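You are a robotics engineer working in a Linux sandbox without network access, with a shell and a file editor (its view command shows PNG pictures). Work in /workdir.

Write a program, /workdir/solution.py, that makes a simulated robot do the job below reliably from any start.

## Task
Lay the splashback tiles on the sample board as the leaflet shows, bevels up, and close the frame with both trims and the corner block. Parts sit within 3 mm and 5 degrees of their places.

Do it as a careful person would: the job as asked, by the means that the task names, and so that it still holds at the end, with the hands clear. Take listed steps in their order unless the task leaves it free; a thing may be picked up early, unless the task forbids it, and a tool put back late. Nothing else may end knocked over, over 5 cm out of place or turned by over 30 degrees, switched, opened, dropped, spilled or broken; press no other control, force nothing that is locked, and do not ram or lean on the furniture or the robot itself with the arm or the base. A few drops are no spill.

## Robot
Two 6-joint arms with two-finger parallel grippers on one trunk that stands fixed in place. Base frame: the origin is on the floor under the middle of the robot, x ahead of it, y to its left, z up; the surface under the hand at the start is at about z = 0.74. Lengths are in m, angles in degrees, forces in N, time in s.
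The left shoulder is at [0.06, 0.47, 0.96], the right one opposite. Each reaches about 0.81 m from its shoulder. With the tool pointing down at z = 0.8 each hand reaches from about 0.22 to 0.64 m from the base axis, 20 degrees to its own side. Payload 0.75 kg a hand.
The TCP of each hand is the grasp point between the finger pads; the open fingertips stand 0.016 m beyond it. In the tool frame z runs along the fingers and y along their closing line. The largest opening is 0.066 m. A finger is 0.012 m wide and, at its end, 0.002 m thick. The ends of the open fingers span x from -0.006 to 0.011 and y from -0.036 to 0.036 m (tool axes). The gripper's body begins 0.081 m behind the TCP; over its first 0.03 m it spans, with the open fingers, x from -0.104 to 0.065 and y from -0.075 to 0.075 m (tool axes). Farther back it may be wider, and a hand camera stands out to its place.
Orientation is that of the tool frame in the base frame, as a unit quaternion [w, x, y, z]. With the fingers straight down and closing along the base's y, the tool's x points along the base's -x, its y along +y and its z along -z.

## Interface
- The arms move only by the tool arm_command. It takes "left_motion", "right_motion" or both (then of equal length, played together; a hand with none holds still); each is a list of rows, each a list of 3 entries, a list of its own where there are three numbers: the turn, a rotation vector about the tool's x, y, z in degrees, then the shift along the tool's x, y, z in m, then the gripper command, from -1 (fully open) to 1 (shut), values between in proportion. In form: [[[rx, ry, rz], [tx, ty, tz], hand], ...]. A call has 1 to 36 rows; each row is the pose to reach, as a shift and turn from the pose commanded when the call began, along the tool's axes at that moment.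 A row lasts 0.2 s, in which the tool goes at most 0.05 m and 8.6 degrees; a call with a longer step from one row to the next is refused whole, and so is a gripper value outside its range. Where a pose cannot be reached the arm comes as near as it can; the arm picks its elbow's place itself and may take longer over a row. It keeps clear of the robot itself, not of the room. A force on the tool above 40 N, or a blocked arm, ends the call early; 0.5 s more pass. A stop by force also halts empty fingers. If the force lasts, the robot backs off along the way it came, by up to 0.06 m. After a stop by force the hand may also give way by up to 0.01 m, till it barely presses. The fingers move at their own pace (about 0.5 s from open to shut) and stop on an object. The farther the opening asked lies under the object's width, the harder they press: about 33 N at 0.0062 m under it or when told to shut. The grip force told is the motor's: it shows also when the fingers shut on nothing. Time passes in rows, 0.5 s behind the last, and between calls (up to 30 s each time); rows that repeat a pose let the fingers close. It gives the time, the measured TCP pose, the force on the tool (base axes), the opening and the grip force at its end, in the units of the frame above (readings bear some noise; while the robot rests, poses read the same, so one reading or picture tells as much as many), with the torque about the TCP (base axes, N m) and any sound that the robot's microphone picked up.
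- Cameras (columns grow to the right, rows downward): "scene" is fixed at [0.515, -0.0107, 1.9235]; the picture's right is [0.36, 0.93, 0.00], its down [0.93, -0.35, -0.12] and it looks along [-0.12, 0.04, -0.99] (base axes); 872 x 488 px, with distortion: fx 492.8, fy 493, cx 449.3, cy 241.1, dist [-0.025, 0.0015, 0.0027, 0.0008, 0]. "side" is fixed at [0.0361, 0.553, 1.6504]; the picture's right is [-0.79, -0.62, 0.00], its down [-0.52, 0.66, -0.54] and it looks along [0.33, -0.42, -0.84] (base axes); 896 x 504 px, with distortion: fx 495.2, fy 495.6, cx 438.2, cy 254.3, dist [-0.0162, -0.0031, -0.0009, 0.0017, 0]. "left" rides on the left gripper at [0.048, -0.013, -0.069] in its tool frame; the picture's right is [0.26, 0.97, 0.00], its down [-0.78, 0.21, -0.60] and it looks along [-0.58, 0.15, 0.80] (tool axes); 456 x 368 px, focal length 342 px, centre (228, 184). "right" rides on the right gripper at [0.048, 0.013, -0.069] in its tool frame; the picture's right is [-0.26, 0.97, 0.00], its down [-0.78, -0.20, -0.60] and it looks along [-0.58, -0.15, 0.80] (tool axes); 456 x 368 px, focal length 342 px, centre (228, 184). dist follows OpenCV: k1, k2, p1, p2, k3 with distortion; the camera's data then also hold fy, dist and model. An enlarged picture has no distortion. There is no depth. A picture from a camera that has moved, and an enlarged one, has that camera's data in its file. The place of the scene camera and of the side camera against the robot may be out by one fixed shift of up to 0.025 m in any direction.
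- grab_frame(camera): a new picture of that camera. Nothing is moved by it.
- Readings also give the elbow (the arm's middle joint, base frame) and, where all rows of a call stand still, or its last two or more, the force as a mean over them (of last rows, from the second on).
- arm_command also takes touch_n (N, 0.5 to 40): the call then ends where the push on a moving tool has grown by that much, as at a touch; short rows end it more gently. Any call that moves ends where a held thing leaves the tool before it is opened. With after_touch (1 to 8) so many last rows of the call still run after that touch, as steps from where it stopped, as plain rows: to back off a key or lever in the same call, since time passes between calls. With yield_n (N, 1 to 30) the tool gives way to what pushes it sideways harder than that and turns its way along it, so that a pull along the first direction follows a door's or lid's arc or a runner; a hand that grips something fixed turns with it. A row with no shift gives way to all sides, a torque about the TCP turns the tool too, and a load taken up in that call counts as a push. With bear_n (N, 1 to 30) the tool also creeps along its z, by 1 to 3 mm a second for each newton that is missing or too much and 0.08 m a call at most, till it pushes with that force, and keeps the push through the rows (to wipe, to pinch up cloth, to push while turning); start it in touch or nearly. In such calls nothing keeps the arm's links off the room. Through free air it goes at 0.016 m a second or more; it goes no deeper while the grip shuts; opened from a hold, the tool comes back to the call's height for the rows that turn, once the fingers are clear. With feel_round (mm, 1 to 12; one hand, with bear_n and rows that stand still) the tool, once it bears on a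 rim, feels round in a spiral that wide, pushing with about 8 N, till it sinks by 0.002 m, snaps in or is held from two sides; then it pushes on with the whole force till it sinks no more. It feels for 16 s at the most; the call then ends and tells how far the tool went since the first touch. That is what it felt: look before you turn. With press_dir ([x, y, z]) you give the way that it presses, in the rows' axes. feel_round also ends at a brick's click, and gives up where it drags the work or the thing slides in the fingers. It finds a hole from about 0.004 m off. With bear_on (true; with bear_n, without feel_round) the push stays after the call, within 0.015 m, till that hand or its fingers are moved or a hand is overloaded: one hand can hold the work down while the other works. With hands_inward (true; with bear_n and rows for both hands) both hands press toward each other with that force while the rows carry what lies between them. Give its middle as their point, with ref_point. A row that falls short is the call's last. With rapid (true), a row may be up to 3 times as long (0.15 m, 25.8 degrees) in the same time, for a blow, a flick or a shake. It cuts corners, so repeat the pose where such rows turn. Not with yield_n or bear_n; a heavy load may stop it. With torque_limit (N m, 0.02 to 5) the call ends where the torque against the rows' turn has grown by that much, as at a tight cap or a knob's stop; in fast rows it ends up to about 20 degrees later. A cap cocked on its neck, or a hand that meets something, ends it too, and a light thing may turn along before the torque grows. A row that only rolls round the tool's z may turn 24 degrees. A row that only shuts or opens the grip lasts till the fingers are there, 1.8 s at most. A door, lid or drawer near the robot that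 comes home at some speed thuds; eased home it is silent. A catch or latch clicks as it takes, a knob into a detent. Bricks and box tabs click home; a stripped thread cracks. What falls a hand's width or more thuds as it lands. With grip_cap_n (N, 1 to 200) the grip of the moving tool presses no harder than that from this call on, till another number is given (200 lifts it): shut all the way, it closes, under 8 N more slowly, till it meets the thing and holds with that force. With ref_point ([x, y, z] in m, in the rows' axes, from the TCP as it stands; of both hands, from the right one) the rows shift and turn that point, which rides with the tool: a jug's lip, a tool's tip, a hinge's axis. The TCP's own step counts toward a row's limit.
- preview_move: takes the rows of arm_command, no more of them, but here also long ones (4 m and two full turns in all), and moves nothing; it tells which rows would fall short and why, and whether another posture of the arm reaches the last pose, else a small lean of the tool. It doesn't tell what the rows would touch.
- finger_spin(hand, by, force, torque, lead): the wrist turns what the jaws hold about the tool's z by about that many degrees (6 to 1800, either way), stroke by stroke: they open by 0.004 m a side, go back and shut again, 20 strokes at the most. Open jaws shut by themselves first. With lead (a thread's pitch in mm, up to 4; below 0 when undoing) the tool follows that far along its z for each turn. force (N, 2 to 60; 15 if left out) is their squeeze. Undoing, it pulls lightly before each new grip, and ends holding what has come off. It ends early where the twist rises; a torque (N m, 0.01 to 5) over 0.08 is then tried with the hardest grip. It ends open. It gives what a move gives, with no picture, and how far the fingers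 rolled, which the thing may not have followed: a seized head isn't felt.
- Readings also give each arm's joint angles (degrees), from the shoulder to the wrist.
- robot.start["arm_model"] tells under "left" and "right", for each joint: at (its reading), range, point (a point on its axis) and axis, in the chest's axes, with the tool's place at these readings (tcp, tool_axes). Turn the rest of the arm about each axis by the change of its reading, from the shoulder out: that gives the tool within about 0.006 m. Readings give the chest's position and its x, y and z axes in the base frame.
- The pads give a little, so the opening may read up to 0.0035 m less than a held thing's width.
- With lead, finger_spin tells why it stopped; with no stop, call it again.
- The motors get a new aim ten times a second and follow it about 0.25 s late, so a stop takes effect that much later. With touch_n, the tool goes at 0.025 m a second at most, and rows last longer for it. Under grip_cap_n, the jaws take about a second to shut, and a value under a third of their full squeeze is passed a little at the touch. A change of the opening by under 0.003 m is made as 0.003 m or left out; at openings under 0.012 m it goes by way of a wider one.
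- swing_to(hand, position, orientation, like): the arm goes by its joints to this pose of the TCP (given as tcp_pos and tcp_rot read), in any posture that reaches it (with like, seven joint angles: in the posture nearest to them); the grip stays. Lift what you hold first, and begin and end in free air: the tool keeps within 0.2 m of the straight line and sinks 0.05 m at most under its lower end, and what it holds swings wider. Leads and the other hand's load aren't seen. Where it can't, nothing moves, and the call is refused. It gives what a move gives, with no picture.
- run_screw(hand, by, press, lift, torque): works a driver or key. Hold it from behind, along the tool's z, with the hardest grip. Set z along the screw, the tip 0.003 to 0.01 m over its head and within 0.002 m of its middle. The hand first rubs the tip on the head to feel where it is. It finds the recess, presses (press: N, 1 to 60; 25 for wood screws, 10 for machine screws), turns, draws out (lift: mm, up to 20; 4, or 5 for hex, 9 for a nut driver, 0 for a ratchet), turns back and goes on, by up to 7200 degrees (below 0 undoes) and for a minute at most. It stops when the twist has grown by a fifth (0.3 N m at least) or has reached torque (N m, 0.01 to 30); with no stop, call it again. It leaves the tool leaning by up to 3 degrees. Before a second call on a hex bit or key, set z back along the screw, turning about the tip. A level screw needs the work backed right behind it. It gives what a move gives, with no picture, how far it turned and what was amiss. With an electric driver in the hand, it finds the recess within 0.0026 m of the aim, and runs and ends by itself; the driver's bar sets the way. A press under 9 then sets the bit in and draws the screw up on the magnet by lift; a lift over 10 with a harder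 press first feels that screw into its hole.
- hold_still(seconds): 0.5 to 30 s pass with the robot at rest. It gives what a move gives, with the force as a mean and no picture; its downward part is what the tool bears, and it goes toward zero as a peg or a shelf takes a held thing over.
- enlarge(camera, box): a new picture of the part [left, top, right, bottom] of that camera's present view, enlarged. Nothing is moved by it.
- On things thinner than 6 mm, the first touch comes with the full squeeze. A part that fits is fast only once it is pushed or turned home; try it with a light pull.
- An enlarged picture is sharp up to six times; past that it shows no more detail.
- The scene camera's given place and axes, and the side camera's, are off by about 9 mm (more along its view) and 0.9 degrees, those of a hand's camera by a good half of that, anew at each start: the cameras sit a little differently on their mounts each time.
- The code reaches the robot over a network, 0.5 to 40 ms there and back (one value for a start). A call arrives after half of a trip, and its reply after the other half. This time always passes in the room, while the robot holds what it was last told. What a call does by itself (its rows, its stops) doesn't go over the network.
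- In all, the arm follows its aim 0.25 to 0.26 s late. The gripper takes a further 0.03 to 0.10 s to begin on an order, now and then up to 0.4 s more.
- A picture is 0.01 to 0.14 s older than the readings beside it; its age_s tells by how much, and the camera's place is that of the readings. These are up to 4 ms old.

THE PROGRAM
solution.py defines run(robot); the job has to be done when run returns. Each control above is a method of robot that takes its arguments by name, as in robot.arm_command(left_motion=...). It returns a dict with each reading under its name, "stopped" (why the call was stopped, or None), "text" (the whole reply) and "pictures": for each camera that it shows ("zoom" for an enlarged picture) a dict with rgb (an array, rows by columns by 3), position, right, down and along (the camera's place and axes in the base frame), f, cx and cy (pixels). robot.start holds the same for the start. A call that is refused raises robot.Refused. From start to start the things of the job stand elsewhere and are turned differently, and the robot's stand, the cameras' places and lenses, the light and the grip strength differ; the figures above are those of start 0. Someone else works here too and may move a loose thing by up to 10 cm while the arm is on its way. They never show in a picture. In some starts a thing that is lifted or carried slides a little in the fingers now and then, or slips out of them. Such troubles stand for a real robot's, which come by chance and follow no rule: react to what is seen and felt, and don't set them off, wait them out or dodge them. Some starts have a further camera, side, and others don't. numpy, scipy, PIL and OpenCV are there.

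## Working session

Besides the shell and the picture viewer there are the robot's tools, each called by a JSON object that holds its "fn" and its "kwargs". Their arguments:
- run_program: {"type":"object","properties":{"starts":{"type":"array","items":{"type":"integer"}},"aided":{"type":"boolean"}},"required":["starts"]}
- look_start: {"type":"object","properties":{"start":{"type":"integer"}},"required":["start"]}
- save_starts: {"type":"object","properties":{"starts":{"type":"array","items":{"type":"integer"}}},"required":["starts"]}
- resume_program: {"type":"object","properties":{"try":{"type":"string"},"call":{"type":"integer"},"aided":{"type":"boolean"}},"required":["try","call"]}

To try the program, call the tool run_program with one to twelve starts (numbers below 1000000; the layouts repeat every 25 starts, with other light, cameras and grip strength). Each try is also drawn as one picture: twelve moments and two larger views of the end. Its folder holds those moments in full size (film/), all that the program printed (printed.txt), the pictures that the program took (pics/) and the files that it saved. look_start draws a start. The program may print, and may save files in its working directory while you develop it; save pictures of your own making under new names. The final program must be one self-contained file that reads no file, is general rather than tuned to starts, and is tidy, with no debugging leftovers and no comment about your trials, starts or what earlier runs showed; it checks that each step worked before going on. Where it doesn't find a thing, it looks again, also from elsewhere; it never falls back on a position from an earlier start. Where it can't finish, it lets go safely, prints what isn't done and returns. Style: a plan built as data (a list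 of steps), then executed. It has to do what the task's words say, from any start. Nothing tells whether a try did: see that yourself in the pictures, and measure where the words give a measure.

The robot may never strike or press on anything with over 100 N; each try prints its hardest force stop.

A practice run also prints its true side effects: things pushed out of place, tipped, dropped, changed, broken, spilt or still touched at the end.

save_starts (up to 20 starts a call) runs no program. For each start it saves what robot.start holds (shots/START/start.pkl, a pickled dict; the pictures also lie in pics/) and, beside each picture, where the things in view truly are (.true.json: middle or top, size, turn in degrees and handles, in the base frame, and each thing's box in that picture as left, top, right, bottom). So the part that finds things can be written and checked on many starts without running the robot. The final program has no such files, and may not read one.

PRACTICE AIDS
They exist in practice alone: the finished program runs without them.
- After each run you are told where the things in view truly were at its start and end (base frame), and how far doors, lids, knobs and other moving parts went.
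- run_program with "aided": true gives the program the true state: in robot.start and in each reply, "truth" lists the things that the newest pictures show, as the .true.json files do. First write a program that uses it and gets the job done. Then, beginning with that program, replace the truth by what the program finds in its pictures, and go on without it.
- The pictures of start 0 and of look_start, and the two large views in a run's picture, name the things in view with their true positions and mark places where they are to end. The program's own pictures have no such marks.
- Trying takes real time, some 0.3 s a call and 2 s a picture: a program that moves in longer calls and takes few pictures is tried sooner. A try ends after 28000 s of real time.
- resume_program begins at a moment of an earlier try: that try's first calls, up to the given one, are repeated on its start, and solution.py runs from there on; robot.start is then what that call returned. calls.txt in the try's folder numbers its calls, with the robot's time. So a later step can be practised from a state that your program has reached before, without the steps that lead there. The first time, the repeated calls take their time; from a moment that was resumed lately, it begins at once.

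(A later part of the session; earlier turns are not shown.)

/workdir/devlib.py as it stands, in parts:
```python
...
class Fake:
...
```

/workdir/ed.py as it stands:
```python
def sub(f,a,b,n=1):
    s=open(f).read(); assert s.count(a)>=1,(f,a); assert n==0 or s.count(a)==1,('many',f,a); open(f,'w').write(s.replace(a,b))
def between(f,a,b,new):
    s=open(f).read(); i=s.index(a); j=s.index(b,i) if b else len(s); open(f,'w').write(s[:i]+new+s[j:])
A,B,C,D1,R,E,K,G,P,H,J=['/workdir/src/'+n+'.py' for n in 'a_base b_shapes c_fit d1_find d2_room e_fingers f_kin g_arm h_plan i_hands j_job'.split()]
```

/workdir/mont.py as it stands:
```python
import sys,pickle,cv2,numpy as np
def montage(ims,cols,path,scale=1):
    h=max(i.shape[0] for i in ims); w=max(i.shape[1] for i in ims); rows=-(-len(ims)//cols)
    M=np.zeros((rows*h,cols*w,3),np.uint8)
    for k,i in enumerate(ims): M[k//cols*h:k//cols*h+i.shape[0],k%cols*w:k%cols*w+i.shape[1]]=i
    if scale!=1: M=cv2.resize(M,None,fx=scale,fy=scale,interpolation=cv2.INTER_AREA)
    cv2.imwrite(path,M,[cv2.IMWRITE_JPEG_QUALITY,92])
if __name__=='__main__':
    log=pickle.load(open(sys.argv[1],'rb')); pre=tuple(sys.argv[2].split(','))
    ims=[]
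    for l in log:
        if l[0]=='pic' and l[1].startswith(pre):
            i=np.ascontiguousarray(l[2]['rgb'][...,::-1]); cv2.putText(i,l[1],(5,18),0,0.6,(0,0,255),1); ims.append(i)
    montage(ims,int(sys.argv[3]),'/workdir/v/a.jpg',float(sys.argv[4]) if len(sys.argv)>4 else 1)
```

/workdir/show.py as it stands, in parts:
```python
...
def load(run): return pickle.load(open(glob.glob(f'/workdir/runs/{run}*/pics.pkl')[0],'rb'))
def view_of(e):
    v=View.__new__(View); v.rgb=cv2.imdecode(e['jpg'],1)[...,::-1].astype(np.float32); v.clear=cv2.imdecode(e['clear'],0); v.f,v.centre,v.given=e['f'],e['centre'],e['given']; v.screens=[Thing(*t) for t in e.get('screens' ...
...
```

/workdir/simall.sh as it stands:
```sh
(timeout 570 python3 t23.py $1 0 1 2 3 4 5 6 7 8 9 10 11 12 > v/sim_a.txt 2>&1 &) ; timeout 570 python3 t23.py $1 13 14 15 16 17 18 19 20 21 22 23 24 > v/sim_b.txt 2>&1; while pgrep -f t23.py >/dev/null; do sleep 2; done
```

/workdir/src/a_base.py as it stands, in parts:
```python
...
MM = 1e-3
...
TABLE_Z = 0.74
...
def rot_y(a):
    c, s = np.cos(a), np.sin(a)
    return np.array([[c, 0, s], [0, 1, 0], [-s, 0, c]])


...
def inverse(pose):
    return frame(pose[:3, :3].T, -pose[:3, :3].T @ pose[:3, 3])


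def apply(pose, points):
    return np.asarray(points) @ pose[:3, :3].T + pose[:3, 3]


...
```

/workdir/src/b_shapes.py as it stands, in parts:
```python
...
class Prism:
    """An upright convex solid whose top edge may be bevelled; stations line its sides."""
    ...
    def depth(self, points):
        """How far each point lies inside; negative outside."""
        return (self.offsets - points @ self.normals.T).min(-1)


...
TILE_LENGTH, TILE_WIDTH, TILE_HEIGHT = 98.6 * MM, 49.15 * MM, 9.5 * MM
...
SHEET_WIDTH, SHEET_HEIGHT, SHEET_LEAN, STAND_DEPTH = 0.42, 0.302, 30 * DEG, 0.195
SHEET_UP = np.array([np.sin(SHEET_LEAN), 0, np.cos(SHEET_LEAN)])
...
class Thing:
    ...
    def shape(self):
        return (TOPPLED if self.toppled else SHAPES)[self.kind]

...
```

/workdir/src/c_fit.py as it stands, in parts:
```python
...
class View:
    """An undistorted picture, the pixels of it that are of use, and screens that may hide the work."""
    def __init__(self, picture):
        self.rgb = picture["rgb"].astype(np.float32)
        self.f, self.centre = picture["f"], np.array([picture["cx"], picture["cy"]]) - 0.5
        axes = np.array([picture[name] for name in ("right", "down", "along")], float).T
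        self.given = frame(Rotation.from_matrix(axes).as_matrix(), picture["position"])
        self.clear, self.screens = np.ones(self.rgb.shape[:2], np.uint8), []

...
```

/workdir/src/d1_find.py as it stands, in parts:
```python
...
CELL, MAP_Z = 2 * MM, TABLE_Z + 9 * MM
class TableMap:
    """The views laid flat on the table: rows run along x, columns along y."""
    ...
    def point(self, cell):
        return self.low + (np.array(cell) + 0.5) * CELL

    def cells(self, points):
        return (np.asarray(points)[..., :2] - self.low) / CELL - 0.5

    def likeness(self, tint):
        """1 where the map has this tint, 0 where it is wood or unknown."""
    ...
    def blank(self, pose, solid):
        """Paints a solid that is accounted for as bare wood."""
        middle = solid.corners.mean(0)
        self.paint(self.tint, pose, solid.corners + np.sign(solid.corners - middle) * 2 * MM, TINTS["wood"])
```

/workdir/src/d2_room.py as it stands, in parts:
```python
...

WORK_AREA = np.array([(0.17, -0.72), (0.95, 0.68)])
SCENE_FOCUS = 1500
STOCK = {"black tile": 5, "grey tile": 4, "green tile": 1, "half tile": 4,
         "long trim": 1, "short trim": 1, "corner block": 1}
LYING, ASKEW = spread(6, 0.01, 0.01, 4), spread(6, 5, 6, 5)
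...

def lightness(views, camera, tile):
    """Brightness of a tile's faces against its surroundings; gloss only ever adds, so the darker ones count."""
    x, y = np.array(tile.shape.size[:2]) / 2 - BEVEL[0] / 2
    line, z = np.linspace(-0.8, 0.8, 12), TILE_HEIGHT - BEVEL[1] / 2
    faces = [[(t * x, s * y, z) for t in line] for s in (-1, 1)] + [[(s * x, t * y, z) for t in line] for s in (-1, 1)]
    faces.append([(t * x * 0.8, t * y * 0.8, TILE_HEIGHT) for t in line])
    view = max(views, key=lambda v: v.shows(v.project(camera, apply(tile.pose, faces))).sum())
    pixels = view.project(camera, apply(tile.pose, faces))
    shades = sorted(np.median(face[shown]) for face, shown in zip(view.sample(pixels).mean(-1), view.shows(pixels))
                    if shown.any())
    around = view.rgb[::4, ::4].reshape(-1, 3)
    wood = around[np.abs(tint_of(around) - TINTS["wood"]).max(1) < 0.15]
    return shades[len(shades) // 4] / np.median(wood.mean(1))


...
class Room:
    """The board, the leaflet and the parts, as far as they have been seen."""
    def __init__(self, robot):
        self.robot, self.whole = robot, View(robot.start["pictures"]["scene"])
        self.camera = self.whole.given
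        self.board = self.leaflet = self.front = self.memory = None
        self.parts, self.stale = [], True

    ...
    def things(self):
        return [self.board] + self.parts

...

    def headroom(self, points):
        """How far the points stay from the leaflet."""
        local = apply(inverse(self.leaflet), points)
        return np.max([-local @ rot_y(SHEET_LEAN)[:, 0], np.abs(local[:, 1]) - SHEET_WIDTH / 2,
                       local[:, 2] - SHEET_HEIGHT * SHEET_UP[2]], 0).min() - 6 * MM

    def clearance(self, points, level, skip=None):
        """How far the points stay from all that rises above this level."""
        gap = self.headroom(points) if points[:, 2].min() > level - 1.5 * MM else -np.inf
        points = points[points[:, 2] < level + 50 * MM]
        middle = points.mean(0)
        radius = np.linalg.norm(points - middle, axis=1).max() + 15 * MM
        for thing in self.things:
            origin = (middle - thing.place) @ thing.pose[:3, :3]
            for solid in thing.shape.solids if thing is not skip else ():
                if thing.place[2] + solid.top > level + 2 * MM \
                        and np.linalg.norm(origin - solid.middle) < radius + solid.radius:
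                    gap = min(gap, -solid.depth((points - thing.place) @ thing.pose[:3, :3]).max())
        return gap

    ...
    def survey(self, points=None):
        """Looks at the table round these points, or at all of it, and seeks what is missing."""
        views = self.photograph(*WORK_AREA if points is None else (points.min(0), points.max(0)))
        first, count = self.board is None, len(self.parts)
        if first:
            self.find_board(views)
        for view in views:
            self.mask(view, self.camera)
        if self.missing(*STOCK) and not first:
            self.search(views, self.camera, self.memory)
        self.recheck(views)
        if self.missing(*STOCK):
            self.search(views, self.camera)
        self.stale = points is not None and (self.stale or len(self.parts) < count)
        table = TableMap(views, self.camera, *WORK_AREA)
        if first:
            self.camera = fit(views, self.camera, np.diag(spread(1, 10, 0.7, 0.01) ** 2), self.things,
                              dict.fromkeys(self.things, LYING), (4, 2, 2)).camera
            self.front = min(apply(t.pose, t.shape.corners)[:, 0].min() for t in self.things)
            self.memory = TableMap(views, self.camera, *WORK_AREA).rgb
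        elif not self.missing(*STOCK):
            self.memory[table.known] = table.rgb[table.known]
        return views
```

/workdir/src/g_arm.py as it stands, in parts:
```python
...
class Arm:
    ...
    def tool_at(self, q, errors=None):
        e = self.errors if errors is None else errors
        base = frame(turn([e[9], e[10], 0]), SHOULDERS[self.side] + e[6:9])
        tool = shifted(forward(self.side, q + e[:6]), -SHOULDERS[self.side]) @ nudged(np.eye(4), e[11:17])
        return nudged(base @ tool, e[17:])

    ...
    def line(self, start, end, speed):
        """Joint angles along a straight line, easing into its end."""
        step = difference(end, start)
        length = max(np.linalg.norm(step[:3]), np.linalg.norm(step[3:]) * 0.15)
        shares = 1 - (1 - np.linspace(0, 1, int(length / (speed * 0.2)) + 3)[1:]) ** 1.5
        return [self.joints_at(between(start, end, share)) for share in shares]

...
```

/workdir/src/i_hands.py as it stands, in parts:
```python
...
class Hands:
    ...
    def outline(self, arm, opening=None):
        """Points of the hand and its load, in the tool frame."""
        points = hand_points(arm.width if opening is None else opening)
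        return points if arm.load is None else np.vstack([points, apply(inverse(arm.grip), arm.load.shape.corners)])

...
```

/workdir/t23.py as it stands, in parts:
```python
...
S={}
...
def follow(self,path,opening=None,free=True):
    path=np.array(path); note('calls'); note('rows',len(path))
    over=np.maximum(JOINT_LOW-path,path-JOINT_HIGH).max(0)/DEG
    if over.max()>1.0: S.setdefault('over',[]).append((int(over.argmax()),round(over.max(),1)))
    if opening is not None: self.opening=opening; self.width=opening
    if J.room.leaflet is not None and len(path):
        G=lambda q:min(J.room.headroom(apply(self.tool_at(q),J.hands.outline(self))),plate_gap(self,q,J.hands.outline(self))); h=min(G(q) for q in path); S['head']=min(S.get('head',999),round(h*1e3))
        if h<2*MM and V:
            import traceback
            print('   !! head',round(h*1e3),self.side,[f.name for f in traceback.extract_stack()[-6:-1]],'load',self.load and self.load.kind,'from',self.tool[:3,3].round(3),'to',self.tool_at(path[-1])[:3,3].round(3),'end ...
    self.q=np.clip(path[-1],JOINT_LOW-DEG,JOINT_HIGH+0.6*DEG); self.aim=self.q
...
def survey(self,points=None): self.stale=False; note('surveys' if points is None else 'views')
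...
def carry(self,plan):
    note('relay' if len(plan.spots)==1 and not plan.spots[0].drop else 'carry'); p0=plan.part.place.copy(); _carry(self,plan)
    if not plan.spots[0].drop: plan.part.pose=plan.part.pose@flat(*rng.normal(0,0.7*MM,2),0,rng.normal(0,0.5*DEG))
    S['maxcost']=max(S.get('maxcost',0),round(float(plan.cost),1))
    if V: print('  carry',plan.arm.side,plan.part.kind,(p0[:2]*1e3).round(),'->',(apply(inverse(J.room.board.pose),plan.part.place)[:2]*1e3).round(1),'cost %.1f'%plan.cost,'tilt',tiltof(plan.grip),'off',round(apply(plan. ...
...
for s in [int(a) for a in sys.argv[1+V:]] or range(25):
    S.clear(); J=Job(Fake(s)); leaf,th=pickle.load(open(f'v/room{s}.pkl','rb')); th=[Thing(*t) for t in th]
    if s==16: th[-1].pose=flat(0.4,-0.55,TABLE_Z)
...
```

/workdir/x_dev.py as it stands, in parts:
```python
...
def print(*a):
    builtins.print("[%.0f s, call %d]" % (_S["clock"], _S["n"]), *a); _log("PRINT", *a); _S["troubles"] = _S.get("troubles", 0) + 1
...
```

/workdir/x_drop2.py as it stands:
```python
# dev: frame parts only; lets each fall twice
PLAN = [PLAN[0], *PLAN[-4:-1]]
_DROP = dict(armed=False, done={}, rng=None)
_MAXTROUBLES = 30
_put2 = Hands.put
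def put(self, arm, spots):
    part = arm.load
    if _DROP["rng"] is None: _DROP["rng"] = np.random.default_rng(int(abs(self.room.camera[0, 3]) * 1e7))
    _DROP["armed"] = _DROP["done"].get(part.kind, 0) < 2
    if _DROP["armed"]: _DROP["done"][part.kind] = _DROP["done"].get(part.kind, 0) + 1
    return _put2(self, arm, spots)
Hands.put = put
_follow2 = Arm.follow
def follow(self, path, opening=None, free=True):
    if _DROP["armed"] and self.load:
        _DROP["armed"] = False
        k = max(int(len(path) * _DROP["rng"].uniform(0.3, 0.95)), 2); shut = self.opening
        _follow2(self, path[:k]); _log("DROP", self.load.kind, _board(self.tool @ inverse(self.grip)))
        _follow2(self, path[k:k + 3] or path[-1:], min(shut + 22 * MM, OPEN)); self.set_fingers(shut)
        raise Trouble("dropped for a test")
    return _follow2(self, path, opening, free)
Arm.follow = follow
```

View /workdir/v/a.jpg

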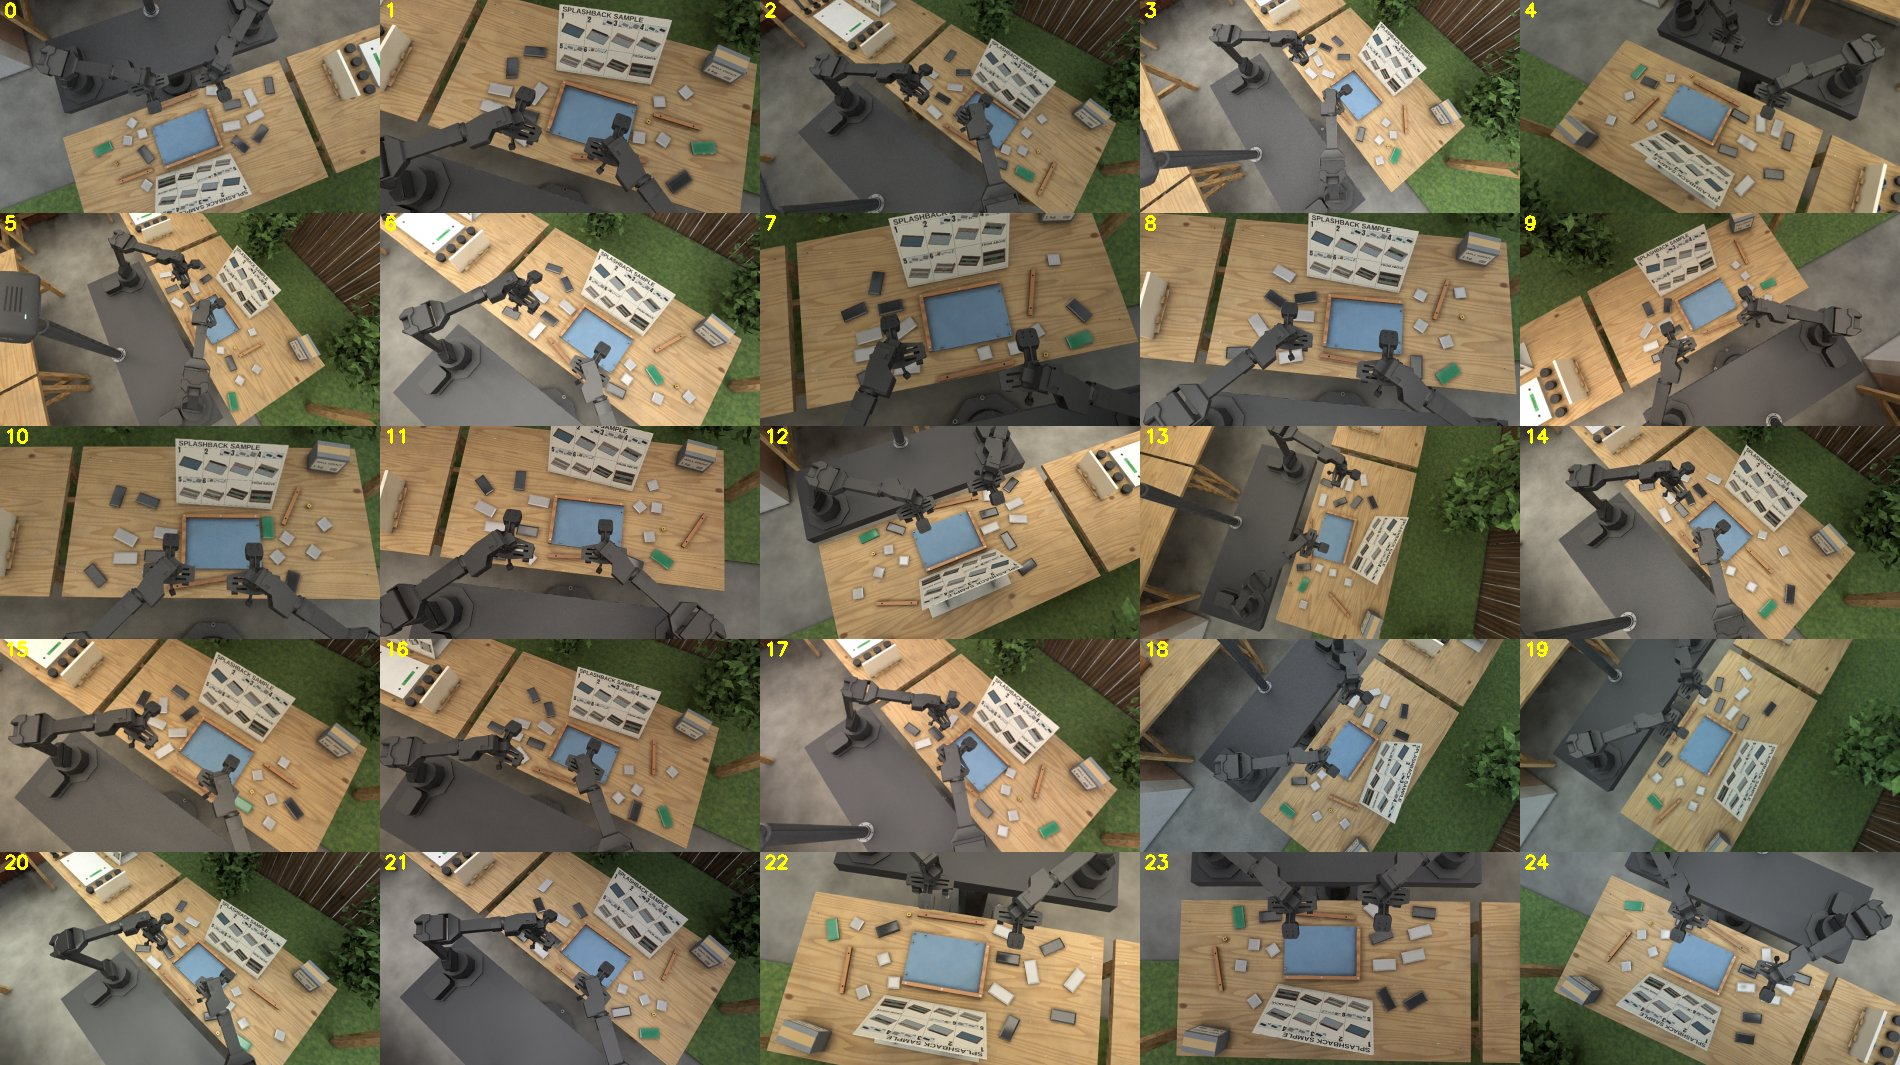

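```bash
cd /workdir && cat > t41.py <<'EOF'
from devlib import *
ims=[]
for s in (1,4,5,6,8,10,14,15,17,20,22,23):
    st=Fake(s).start; leaf,th=pickle.load(open(f'v/room{s}.pkl','rb')); b=th[0][1]; p=st['pictures']['scene']
    xs,ys=np.arange(0.42,0.02,-0.00125),np.arange(-0.42,-0.82,-0.00125)
    G=apply(b,np.dstack(np.meshgrid(xs,ys,indexing='ij')+(np.zeros((len(xs),len(ys))),)))
    Rm=np.array([p['right'],p['down'],p['along']]); L=(G-p['position'])@Rm.T
    K=np.array([[p['f'],0,p['cx']],[0,p.get('fy',p['f']),p['cy']],[0,0,1]])
    px=cv2.projectPoints(L.reshape(-1,3),np.zeros(3),np.zeros(3),K,np.array(p.get('dist',[0]*5),float))[0].reshape(len(xs),len(ys),2)
    im=cv2.remap(p['rgb'][...,::-1].copy(),px.astype(np.float32),None,cv2.INTER_CUBIC)
    for k in range(0,4):
        cv2.line(im,(0,16+80*k),(320,16+80*k),(0,255,255),1); cv2.line(im,(64+80*k,0),(64+80*k,320),(0,255,255),1)
    c=apply(inverse(b),p['position'])
    cv2.putText(im,'%d b%s cam%s'%(s,b[:2,3].round(2),c.round(1)),(2,312),0,0.42,(255,255,255),1); ims.append(im)
cv2.imwrite('v/a.jpg',np.vstack([np.hstack(ims[k:k+4]) for k in range(0,12,4)]),[1,85])
EOF
python3 t41.py
```

```text
(no output)
```

View /workdir/v/a.jpg

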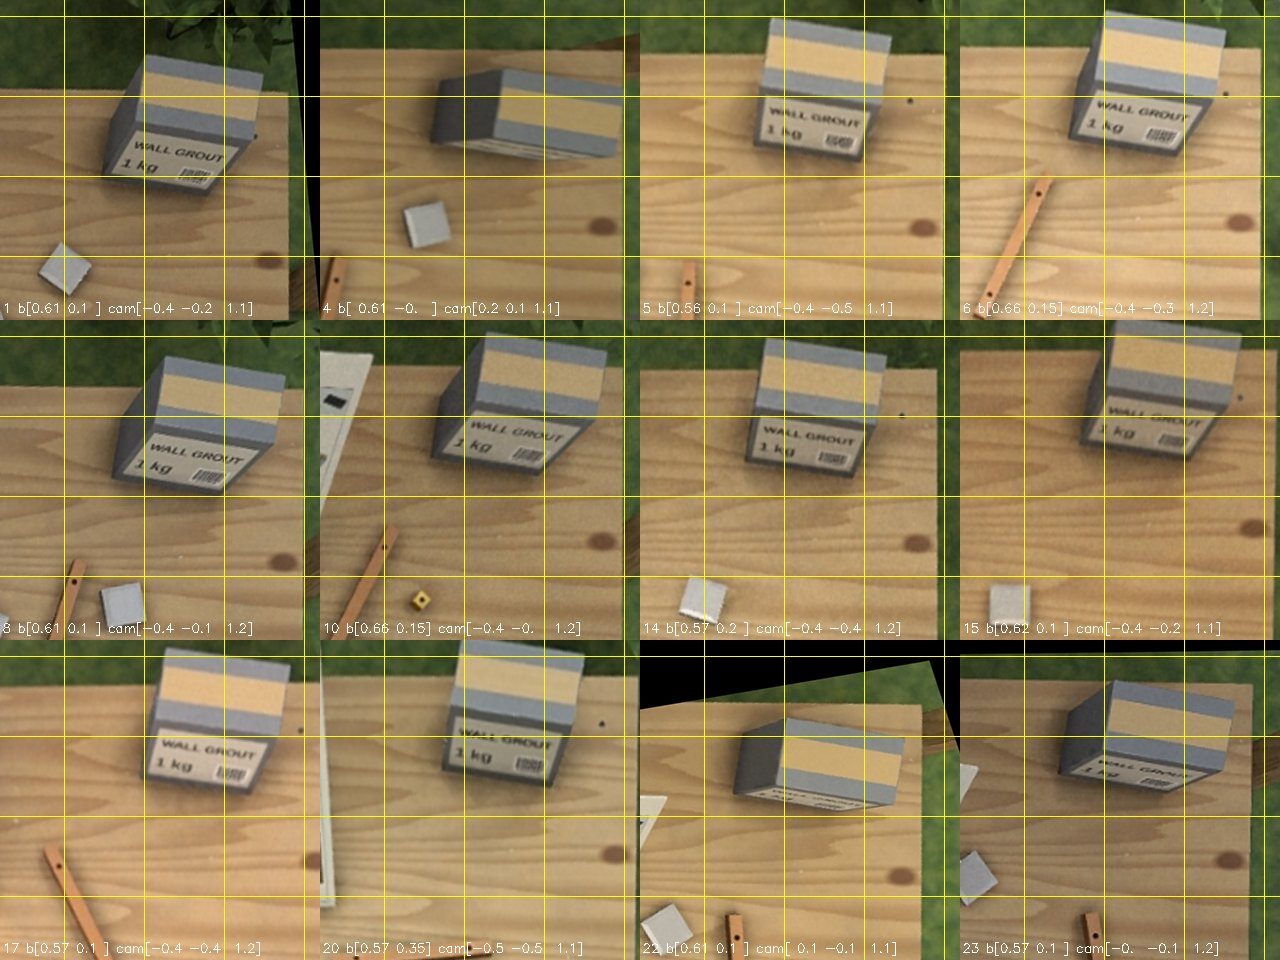

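```bash
cd /workdir && python3 - <<'EOF'
from ed import *
sub('t23.py',"        if h<2*MM and V:","""        bx=min(np.max([0.185-p[:,0],p[:,1]+0.54,-0.73-p[:,1],p[:,2]-0.15],0).min() for p in (apply(inverse(J.room.board.pose)@self.tool_at(q),J.hands.outline(self)) for q in path)); S['box']=min(S.get('box',999),round(bx*1e3))
        if h<2*MM and V:""")
EOF
sed -i 's/timeout 570/timeout 1500/g' simall.sh; bash simall.sh; cat v/sim_a.txt v/sim_b.txt | sed -E "s/'(calls|surveys|rows|looks|views)': [0-9]+,? ?//g" | cut -c1-170
```

```text
0 [0.61 0.1 ] True 0 t 18 {'head': 8, 'box': 76, 'carry': 17, 'maxcost': 3.6, 'push': 18, 'pushcost': 1.3, 'relay': 2}
1 [0.61 0.1 ] True 0 t 24 {'head': 18, 'box': 39, 'carry': 17, 'maxcost': 4.5, 'push': 20, 'pushcost': 1.3, 'relay': 2, 'drag': 1}
2 [ 0.61 -0.  ] True 0 t 24 {'head': 4, 'box': 57, 'carry': 17, 'maxcost': 2.7, 'push': 16, 'pushcost': 1.4, 'relay': 5, 'drag': 1}
3 [0.66 0.1 ] True 0 t 39 {'head': 32, 'box': 88, 'carry': 17, 'maxcost': 4.6, 'push': 22, 'pushcost': 2.3, 'relay': 5, 'drag': 1}
4 [ 0.61 -0.  ] True 0 t 20 {'head': 12, 'box': 11, 'carry': 17, 'maxcost': 4.5, 'push': 18, 'pushcost': 1.3, 'relay': 4}
5 [0.56 0.1 ] True 0 t 16 {'head': 6, 'box': 54, 'carry': 17, 'maxcost': 3.5, 'push': 17, 'pushcost': 1.7, 'relay': 1}
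6 [0.66 0.15] True 0 t 39 {'head': 36, 'box': 6, 'carry': 17, 'maxcost': 5.6, 'push': 24, 'pushcost': 1.5, 'relay': 4, 'drag': 3}
7 [0.66 0.2 ] True 0 t 18 {'head': 23, 'box': 70, 'carry': 17, 'maxcost': 4.1, 'push': 22, 'pushcost': 1.3, 'relay': 1}
8 [0.61 0.1 ] True 0 t 28 {'head': 14, 'box': 26, 'carry': 17, 'maxcost': 4.5, 'push': 21, 'pushcost': 1.3, 'relay': 2, 'drag': 1}
9 [0.66 0.15] True 0 t 33 {'head': 21, 'box': -11, 'carry': 17, 'maxcost': 4.9, 'push': 25, 'pushcost': 1.4, 'relay': 4}
10 [0.66 0.15] True 0 t 37 {'head': 17, 'box': 32, 'carry': 17, 'maxcost': 4.9, 'push': 24, 'pushcost': 1.4, 'relay': 4, 'drag': 3}
11 [0.61 0.1 ] True 0 t 28 {'head': 5, 'box': 47, 'carry': 17, 'maxcost': 3.5, 'push': 19, 'pushcost': 1.8, 'relay': 2}
12 [0.51 0.2 ] True 0 t 37 {'head': -3, 'box': 15, 'carry': 17, 'maxcost': 4.3, 'push': 17, 'pushcost': 1.6, 'drag': 3, 'relay': 1}
13 [0.57 0.25] True 0 t 20 {'head': 7, 'box': 36, 'carry': 17, 'maxcost': 2.3, 'push': 15, 'pushcost': 1.3, 'relay': 2}
14 [0.57 0.2 ] True 0 t 18 {'head': 8, 'box': 20, 'carry': 17, 'maxcost': 2.9, 'push': 15, 'pushcost': 1.8, 'relay': 1}
15 [0.62 0.1 ] True 0 t 26 {'head': 23, 'box': 43, 'carry': 17, 'maxcost': 4.4, 'push': 21, 'pushcost': 1.6, 'relay': 2, 'drag': 1}
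16 [0.62 0.  ] True 0 t 32 {'head': 15, 'box': 51, 'carry': 17, 'maxcost': 2.7, 'push': 16, 'pushcost': 1.6, 'relay': 5, 'drag': 2}
17 [0.57 0.1 ] True 0 t 17 {'head': 5, 'box': 57, 'carry': 17, 'maxcost': 3.3, 'push': 18, 'pushcost': 1.6, 'relay': 1}
18 [0.57 0.15] True 0 t 27 {'head': 4, 'box': -14, 'carry': 17, 'maxcost': 3.7, 'push': 17, 'pushcost': 1.6, 'relay': 1}
19 [0.62 0.1 ] True 0 t 33 {'head': 5, 'box': 54, 'carry': 17, 'maxcost': 4.4, 'push': 21, 'pushcost': 1.5, 'relay': 2, 'drag': 2}
20 [0.57 0.35] True 0 t 21 {'head': 2, 'box': 80, 'carry': 17, 'maxcost': 3.9, 'push': 15, 'pushcost': 1.8, 'relay': 2}
21 [0.66 0.15] True 0 t 41 {'head': 21, 'box': 38, 'carry': 17, 'maxcost': 4.9, 'push': 24, 'pushcost': 1.2, 'relay': 3, 'drag': 2}
22 [0.61 0.1 ] True 0 t 24 {'head': 19, 'box': 62, 'carry': 17, 'maxcost': 4.7, 'push': 20, 'pushcost': 1.6, 'relay': 2, 'drag': 2}
23 [0.57 0.1 ] True 0 t 18 {'head': 7, 'box': 29, 'carry': 17, 'maxcost': 3.2, 'push': 16, 'pushcost': 1.6, 'relay': 1}
24 [0.57 0.1 ] True 0 t 21 {'head': 18, 'box': 50, 'carry': 17, 'maxcost': 3.2, 'push': 17, 'pushcost': 1.0, 'relay': 1, 'drag': 1}
```

```bash
cd /workdir
python3 - <<'EOF'
from ed import *
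# --- clutter
sub(R,'''def lightness(views''','''def find_clutter(table, board, parts):
    """Upright solids round the big grey things, such as cartons, that stand behind the board."""
    for part in parts:
        table.blank(part.pose, part.shape.solids[0])
    grey = cv2.morphologyEx(np.uint8(table.likeness("neutral") > 0.5), cv2.MORPH_OPEN, np.ones((4, 4)))
    grey[:int(table.cells(board.place + 0.1)[0])] = 0
    for operation in (cv2.MORPH_CLOSE, cv2.MORPH_OPEN):
        grey = cv2.morphologyEx(grey, operation, cv2.getStructuringElement(cv2.MORPH_ELLIPSE, (29, 29)))
    hulls = [cv2.convexHull(outline, clockwise=True)[:, 0, ::-1]
             for outline in cv2.findContours(grey, cv2.RETR_EXTERNAL, cv2.CHAIN_APPROX_SIMPLE)[0]]
    return [Prism(table.point(hull), 0, TABLE_Z + CLUTTER_HEIGHT, "neutral") for hull in hulls if len(hull) > 3]


def lightness(views''')
sub(R,'SCENE_FOCUS = 1500\n','SCENE_FOCUS = 1500\nCLUTTER_HEIGHT = 0.16\n')
sub(R,'self.parts, self.stale = [], True','self.parts, self.clutter, self.stale = [], [], True')
between(R,'    def headroom(','    def clearance(','''    def headroom(self, points):
        """How far the points stay from the leaflet and the other tall things."""
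        local = apply(inverse(self.leaflet), points)
        gap = np.max([-local @ rot_y(SHEET_LEAN)[:, 0], np.abs(local[:, 1]) - SHEET_WIDTH / 2,
                      local[:, 2] - SHEET_HEIGHT * SHEET_UP[2]], 0).min()
        return min([gap] + [-solid.depth(points).max() - 8 * MM for solid in self.clutter]) - 6 * MM

''')
sub(R,'''            self.memory[table.known] = table.rgb[table.known]
''','''            self.memory[table.known] = table.rgb[table.known]
        if points is None:
            self.clutter = find_clutter(table, self.board, self.parts)
''')
EOF
cat t19.py | head -40; cat t28.py; grep -l "room{s}.pkl','wb'" *.py
```

```text
from devlib import *
import time,sys
class Fake:
    def __init__(s,n): s.start=pickle.load(open(f'shots/{n}/start.pkl','rb'))
def pics(s):
    if s<12: return pickle.load(open(f'runs/011_start{s}/zooms.pkl','rb'))
    return [l[2] for l in pickle.load(open(f'runs/006_start{s}/log.pkl','rb')) if l[0]=='pic' and l[1][0] in 'bz']
ims=[]
for s in [int(a) for a in sys.argv[1:]] or list(range(13))+[22]:
    R=Room(Fake(s)); P=pics(s); R.photograph=lambda *a:[View(p) for p in P]; R.camera=View(P[0]).given
    t0=time.time(); V=R.survey(); t1=time.time()
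    F=fit(V,R.camera,KNOWN,R.things,{},(2,))
    tr=truth(s); T=np.array([t['centre'][:2] for t in tr]); parts=[t for t in R.parts if t.kind!='corner block']; E=np.array([t.place[:2] for t in parts])
    A=np.c_[np.eye(2),T.mean(0)-E.mean(0)]
    for _ in range(2):
        idx=[np.argmin(np.linalg.norm(T-(A@np.r_[e,1]),axis=1)) for e in E]; A,_=cv2.estimateAffinePartial2D(E,T[idx],ransacReprojThreshold=0.02)
    res=E@A[:,:2].T+A[:,2]-T[idx]
    li={n:sorted(round(float(lightness(V,R.camera,t)),2) for t,i in zip(parts,idx) if tr[i]['name']==n) for n in('black tile','grey tile')}
    print(s,len(R.parts),'t %.1f'%(t1-t0),'minshare %.2f'%min(F.share(t) for t in R.things),'blk',[round(F.share(t),2) for t in R.parts if t.kind=='corner block'],'scale %.4f res %.1f'%(np.hypot(*A[0,:2]),np.abs(res).max()*1e3),*li.values())
    G=frame(rot_z(np.arctan2(A[1,0],A[0,0])),np.r_[A[:,2],0]); G[:2,:2]=A[:,:2]
    mv=lambda p: flat(*apply(G,p[:3,3]),yaw_of(p)+np.arctan2(A[1,0],A[0,0]))
    pickle.dump((mv(R.leaflet),[(t.kind if t.kind!='grey tile' else tr[idx[parts.index(t)]]['name'],mv(t.pose)) for t in R.things]),open(f'v/room{s}.pkl','wb'))
    m=TableMap([View(p) for p in P],R.camera,(0.2,-0.7),(1.05,0.7)); i=np.ascontiguousarray(m.rgb[...,::-1]).astype(np.uint8)
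    def draw(pts,c):
        e=R.camera[:3,3]; r=pts-e; cv2.polylines(i,[np.int32(m.cells(e+r*(MAP_Z-e[2])/r[:,2:])[:,::-1]*16)],True,c,1,cv2.LINE_AA,4)
    draw(apply(R.leaflet,sheet_outline(0)),(0,0,255))
    for t in R.things: draw(apply(t.pose,t.shape.corners+UP*t.shape.solids[0].top),(255,0,0))
    ims.append(np.ascontiguousarray(i[::-1,::-1]))
montage(ims,3,'v/a.jpg',0.8)
# first survey against the truth
from show import *
import sys
def compare(parts,board,s,verbose=True):
    T=truth(s); P=[];Q=[]
    for p in parts:
        if p.kind=='corner block': continue
        t=min(T,key=lambda t:np.linalg.norm(np.array(t['centre'][:2])-p.place[:2])); P.append(p.place[:2]); Q.append(t['centre'][:2])
    P,Q=np.array(P),np.array(Q); p0,q0=P-P.mean(0),Q-Q.mean(0)
    a=np.arctan2((p0[:,0]*q0[:,1]-p0[:,1]*q0[:,0]).sum(),(p0*q0).sum()); Rm=rot_z(a)[:2,:2]
    r=(p0@Rm.T-q0)/MM; sc=((p0@Rm.T)*q0).sum()/(q0**2).sum()
    c=(apply(board.pose,(-DEPTH/2,-SPAN/2,0))[:2]-P.mean(0))@Rm.T+Q.mean(0)
    print('shift',(P-Q).mean(0)/MM,'yaw %.2f scale %.4f rms %.1f max %.1f board'%(a/DEG,sc,np.sqrt((r**2).mean()),np.abs(r).max()),c/MM,'%.2f'%((yaw_of(board.pose)+a)/DEG))
    if verbose:
        for q,x in zip(Q,r): print('  ',q,x)
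if __name__=='__main__':
  for d in sorted(glob.glob('runs/%s*'%sys.argv[1])):
    f=sorted(glob.glob(d+'/state*.pkl'))[0]; cam,_,_,th,_=pickle.load(open(f,'rb')); th=[Thing(*t) for t in th]
    print(d,end=' '); compare(th[1:],th[0],int(d.split('start')[1]),len(sys.argv)>2)
t19.py
t22.py
```

```bash
cd /workdir && cat t22.py; cat > t42.py <<'EOF'
from show import *
import sys
def pics(s):
    if s<12: return pickle.load(open(f'runs/011_start{s}/zooms.pkl','rb'))
    return [l[2] for l in pickle.load(open(f'runs/006_start{s}/log.pkl','rb')) if l[0]=='pic' and l[1][0] in 'bz']
ims=[]
for s in sys.argv[1:]:
    if '_' in s:
        L=load(s); n=L[0]['n']; V=[view_of(e) for e in L if e['n']==n and e['tag']=='survey']
        for v in V: v.clear[:]=1
        R=Room(Fake(int(s.split('start')[1]))); R.photograph=lambda *a:V; R.camera=V[0].given
    else:
        R=Room(Fake(int(s))); P=pics(int(s)); R.photograph=lambda *a:[View(p) for p in P]; R.camera=View(P[0]).given
    V=R.survey()
    m=TableMap(V,R.camera,*WORK_AREA); i=np.ascontiguousarray(m.rgb[...,::-1]).astype(np.uint8)
    for c in R.clutter: cv2.polylines(i,[np.int32(m.cells(c.corners)[:,::-1])],True,(0,0,255),2)
    print(s,len(R.parts),[(len(c.corners),round(float(c.depth(c.middle)),3)) for c in R.clutter])
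    ims.append(np.ascontiguousarray(i[::-1,::-1][:260]))
montage(ims,4,'v/a.jpg',0.55)
EOF
python3 t42.py 0 1 2 3 4 5 6 7 8 9 10 11 12 22 024_start116 024_start109 024_start37 023_start45 023_start31 027_start104
```

```text
# worlds for layouts without zoom data
from devlib import *
B=pickle.load(open('v/boards.pkl','rb'))
for s in range(25):
    if os.path.exists(f'v/room{s}.pkl') and (s<13 or s==22): continue
    st=pickle.load(open(f'shots/{s}/start.pkl','rb')); c=dict(st['pictures']['scene'])
    K=np.array([[c['f'],0,c['cx']],[0,c['fy'],c['cy']],[0,0,1]]); K2=K.copy(); K2[1,1]=c['f']
    c['rgb']=cv2.undistort(c['rgb'],K,np.array(c['dist']),None,K2); v=View(c)
    T=[t for t in json.load(open(f'shots/{s}/pics/000_scene.true.json'))['things'] if 'tile' in t['name'] and 'box' in t]
    P=np.array([t['centre'] for t in T]); U=np.array([[(t['box'][0]+t['box'][2])/2,(t['box'][1]+t['box'][3])/2] for t in T])
    from scipy.optimize import least_squares
    r=least_squares(lambda d:np.r_[(v.project(nudged(v.given,d),P)-U).ravel(),d/spread(15,15,1,1)],np.zeros(6),loss='soft_l1'); cam=nudged(v.given,r.x)
    b=np.round(B[s]/0.005)*0.005; b=(0.515+np.round((B[s][0]-0.515)/0.05)*0.05,np.round(B[s][1]/0.05)*0.05); board=Thing('board',flat(*b,TABLE_Z))
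    m=TableMap([v],cam,(0.17,-0.72),(1.15,0.68)); leaf=find_leaflet(m,cam[:3,3],board)
    th=[('board',board.pose)]+[(t['name'].replace('grey half','half').replace('oak ',''),flat(*t['centre'][:2],TABLE_Z,t['yaw']*DEG)) for t in truth(s) if 'tile' in t['name'] or 'trim' in t['name']]
    m=TableMap([v],cam,(0.2,-0.62),(0.82,0.)); sc,x,y,yaw=m.search('brass',SHAPES['corner block'].size,[0,.5,1.])[0]
    th.append(('corner block',flat(x,y,TABLE_Z,yaw))); print(s,b,len(th),leaf[:2,3].round(3),round(yaw_of(leaf)/DEG),round(sc,2),round(x,3),round(y,3))
    pickle.dump((leaf,th),open(f'v/room{s}.pkl','wb'))
0 17 []
1 17 [(26, 0.047)]
2 17 [(18, 0.03)]
3 17 [(17, 0.02)]
4 17 [(20, 0.029)]
5 17 [(24, 0.045)]
6 17 [(16, 0.017)]
7 17 [(21, 0.018)]
8 17 [(23, 0.046)]
9 17 [(17, 0.027)]
10 17 []
11 17 [(25, 0.045)]
12 17 []
22 17 []
024_start116 17 [(29, 0.038)]
024_start109 17 [(22, 0.024)]
024_start37 16 [(12, 0.016), (32, 0.074)]
023_start45 17 [(29, 0.061)]
023_start31 17 [(20, 0.034)]
027_start104 17 []
```

View /workdir/v/a.jpg

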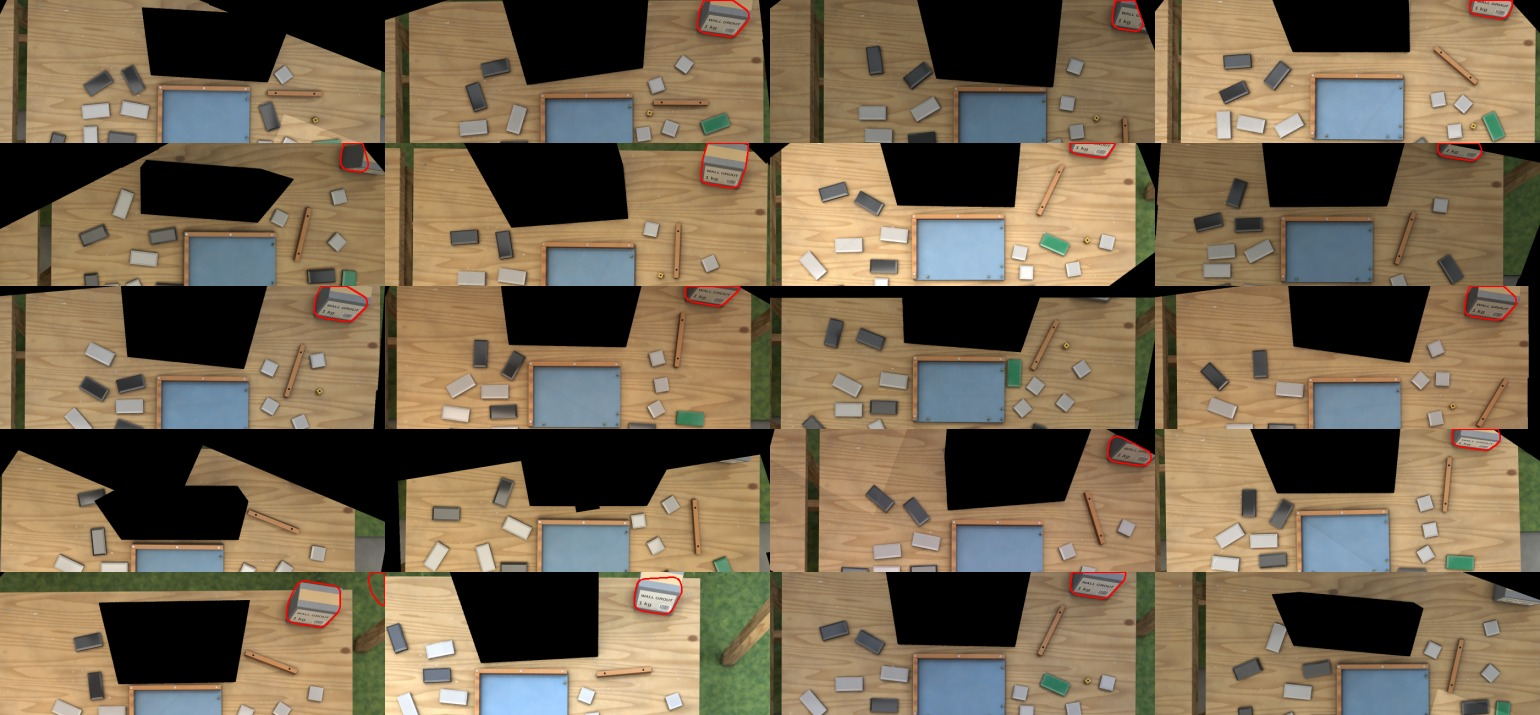

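```bash
cd /workdir && python3 - <<'EOF'
from ed import *
between(R,'''    for operation in (cv2.MORPH_CLOSE, cv2.MORPH_OPEN):''','''def lightness(views''','''    grey = cv2.morphologyEx(grey, cv2.MORPH_CLOSE, cv2.getStructuringElement(cv2.MORPH_ELLIPSE, (25, 25)))
    hulls = [cv2.convexHull(outline, clockwise=True)[:, 0, ::-1]
             for outline in cv2.findContours(grey, cv2.RETR_EXTERNAL, cv2.CHAIN_APPROX_SIMPLE)[0]]
    return [Prism(table.point(hull), 0, TABLE_Z + CLUTTER_HEIGHT, "neutral") for hull in hulls
            if np.ptp(hull, axis=0).max() * CELL > 1.15 * TILE_LENGTH]


''')
sub(R,'''    """Upright solids round the big grey things, such as cartons, that stand behind the board."""''','''    """Upright solids round the grey things bigger than a tile, such as cartons, that stand behind the board."""''')
sub(R,'-solid.depth(points).max() - 8 * MM for','-solid.depth(points).max() for')
sub(R,'(0.95, 0.68)])','(0.97, 0.68)])')
EOF
python3 t42.py 0 1 2 3 4 5 6 7 8 9 10 11 12 22 024_start116 024_start109 024_start37 023_start45 023_start31 027_start104 | tr '\n' ';'
```

```text
0 17 [];1 17 [(12, 0.061)];2 17 [(12, 0.035)];3 17 [(14, 0.032)];4 17 [(16, 0.045)];5 17 [(19, 0.061)];6 17 [(11, 0.026)];7 17 [(14, 0.022)];8 17 [(17, 0.055)];9 17 [(12, 0.036)];10 17 [];11 17 [(18, 0.059)];12 17 [];22 17 [];024_start116 17 [(14, 0.039)];024_start109 17 [(18, 0.033)];024_start37 16 [(12, 0.021), (20, 0.072)];023_start45 17 [(15, 0.058)];023_start31 17 [(15, 0.049)];027_start104 17 [(14, 0.02)];
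```

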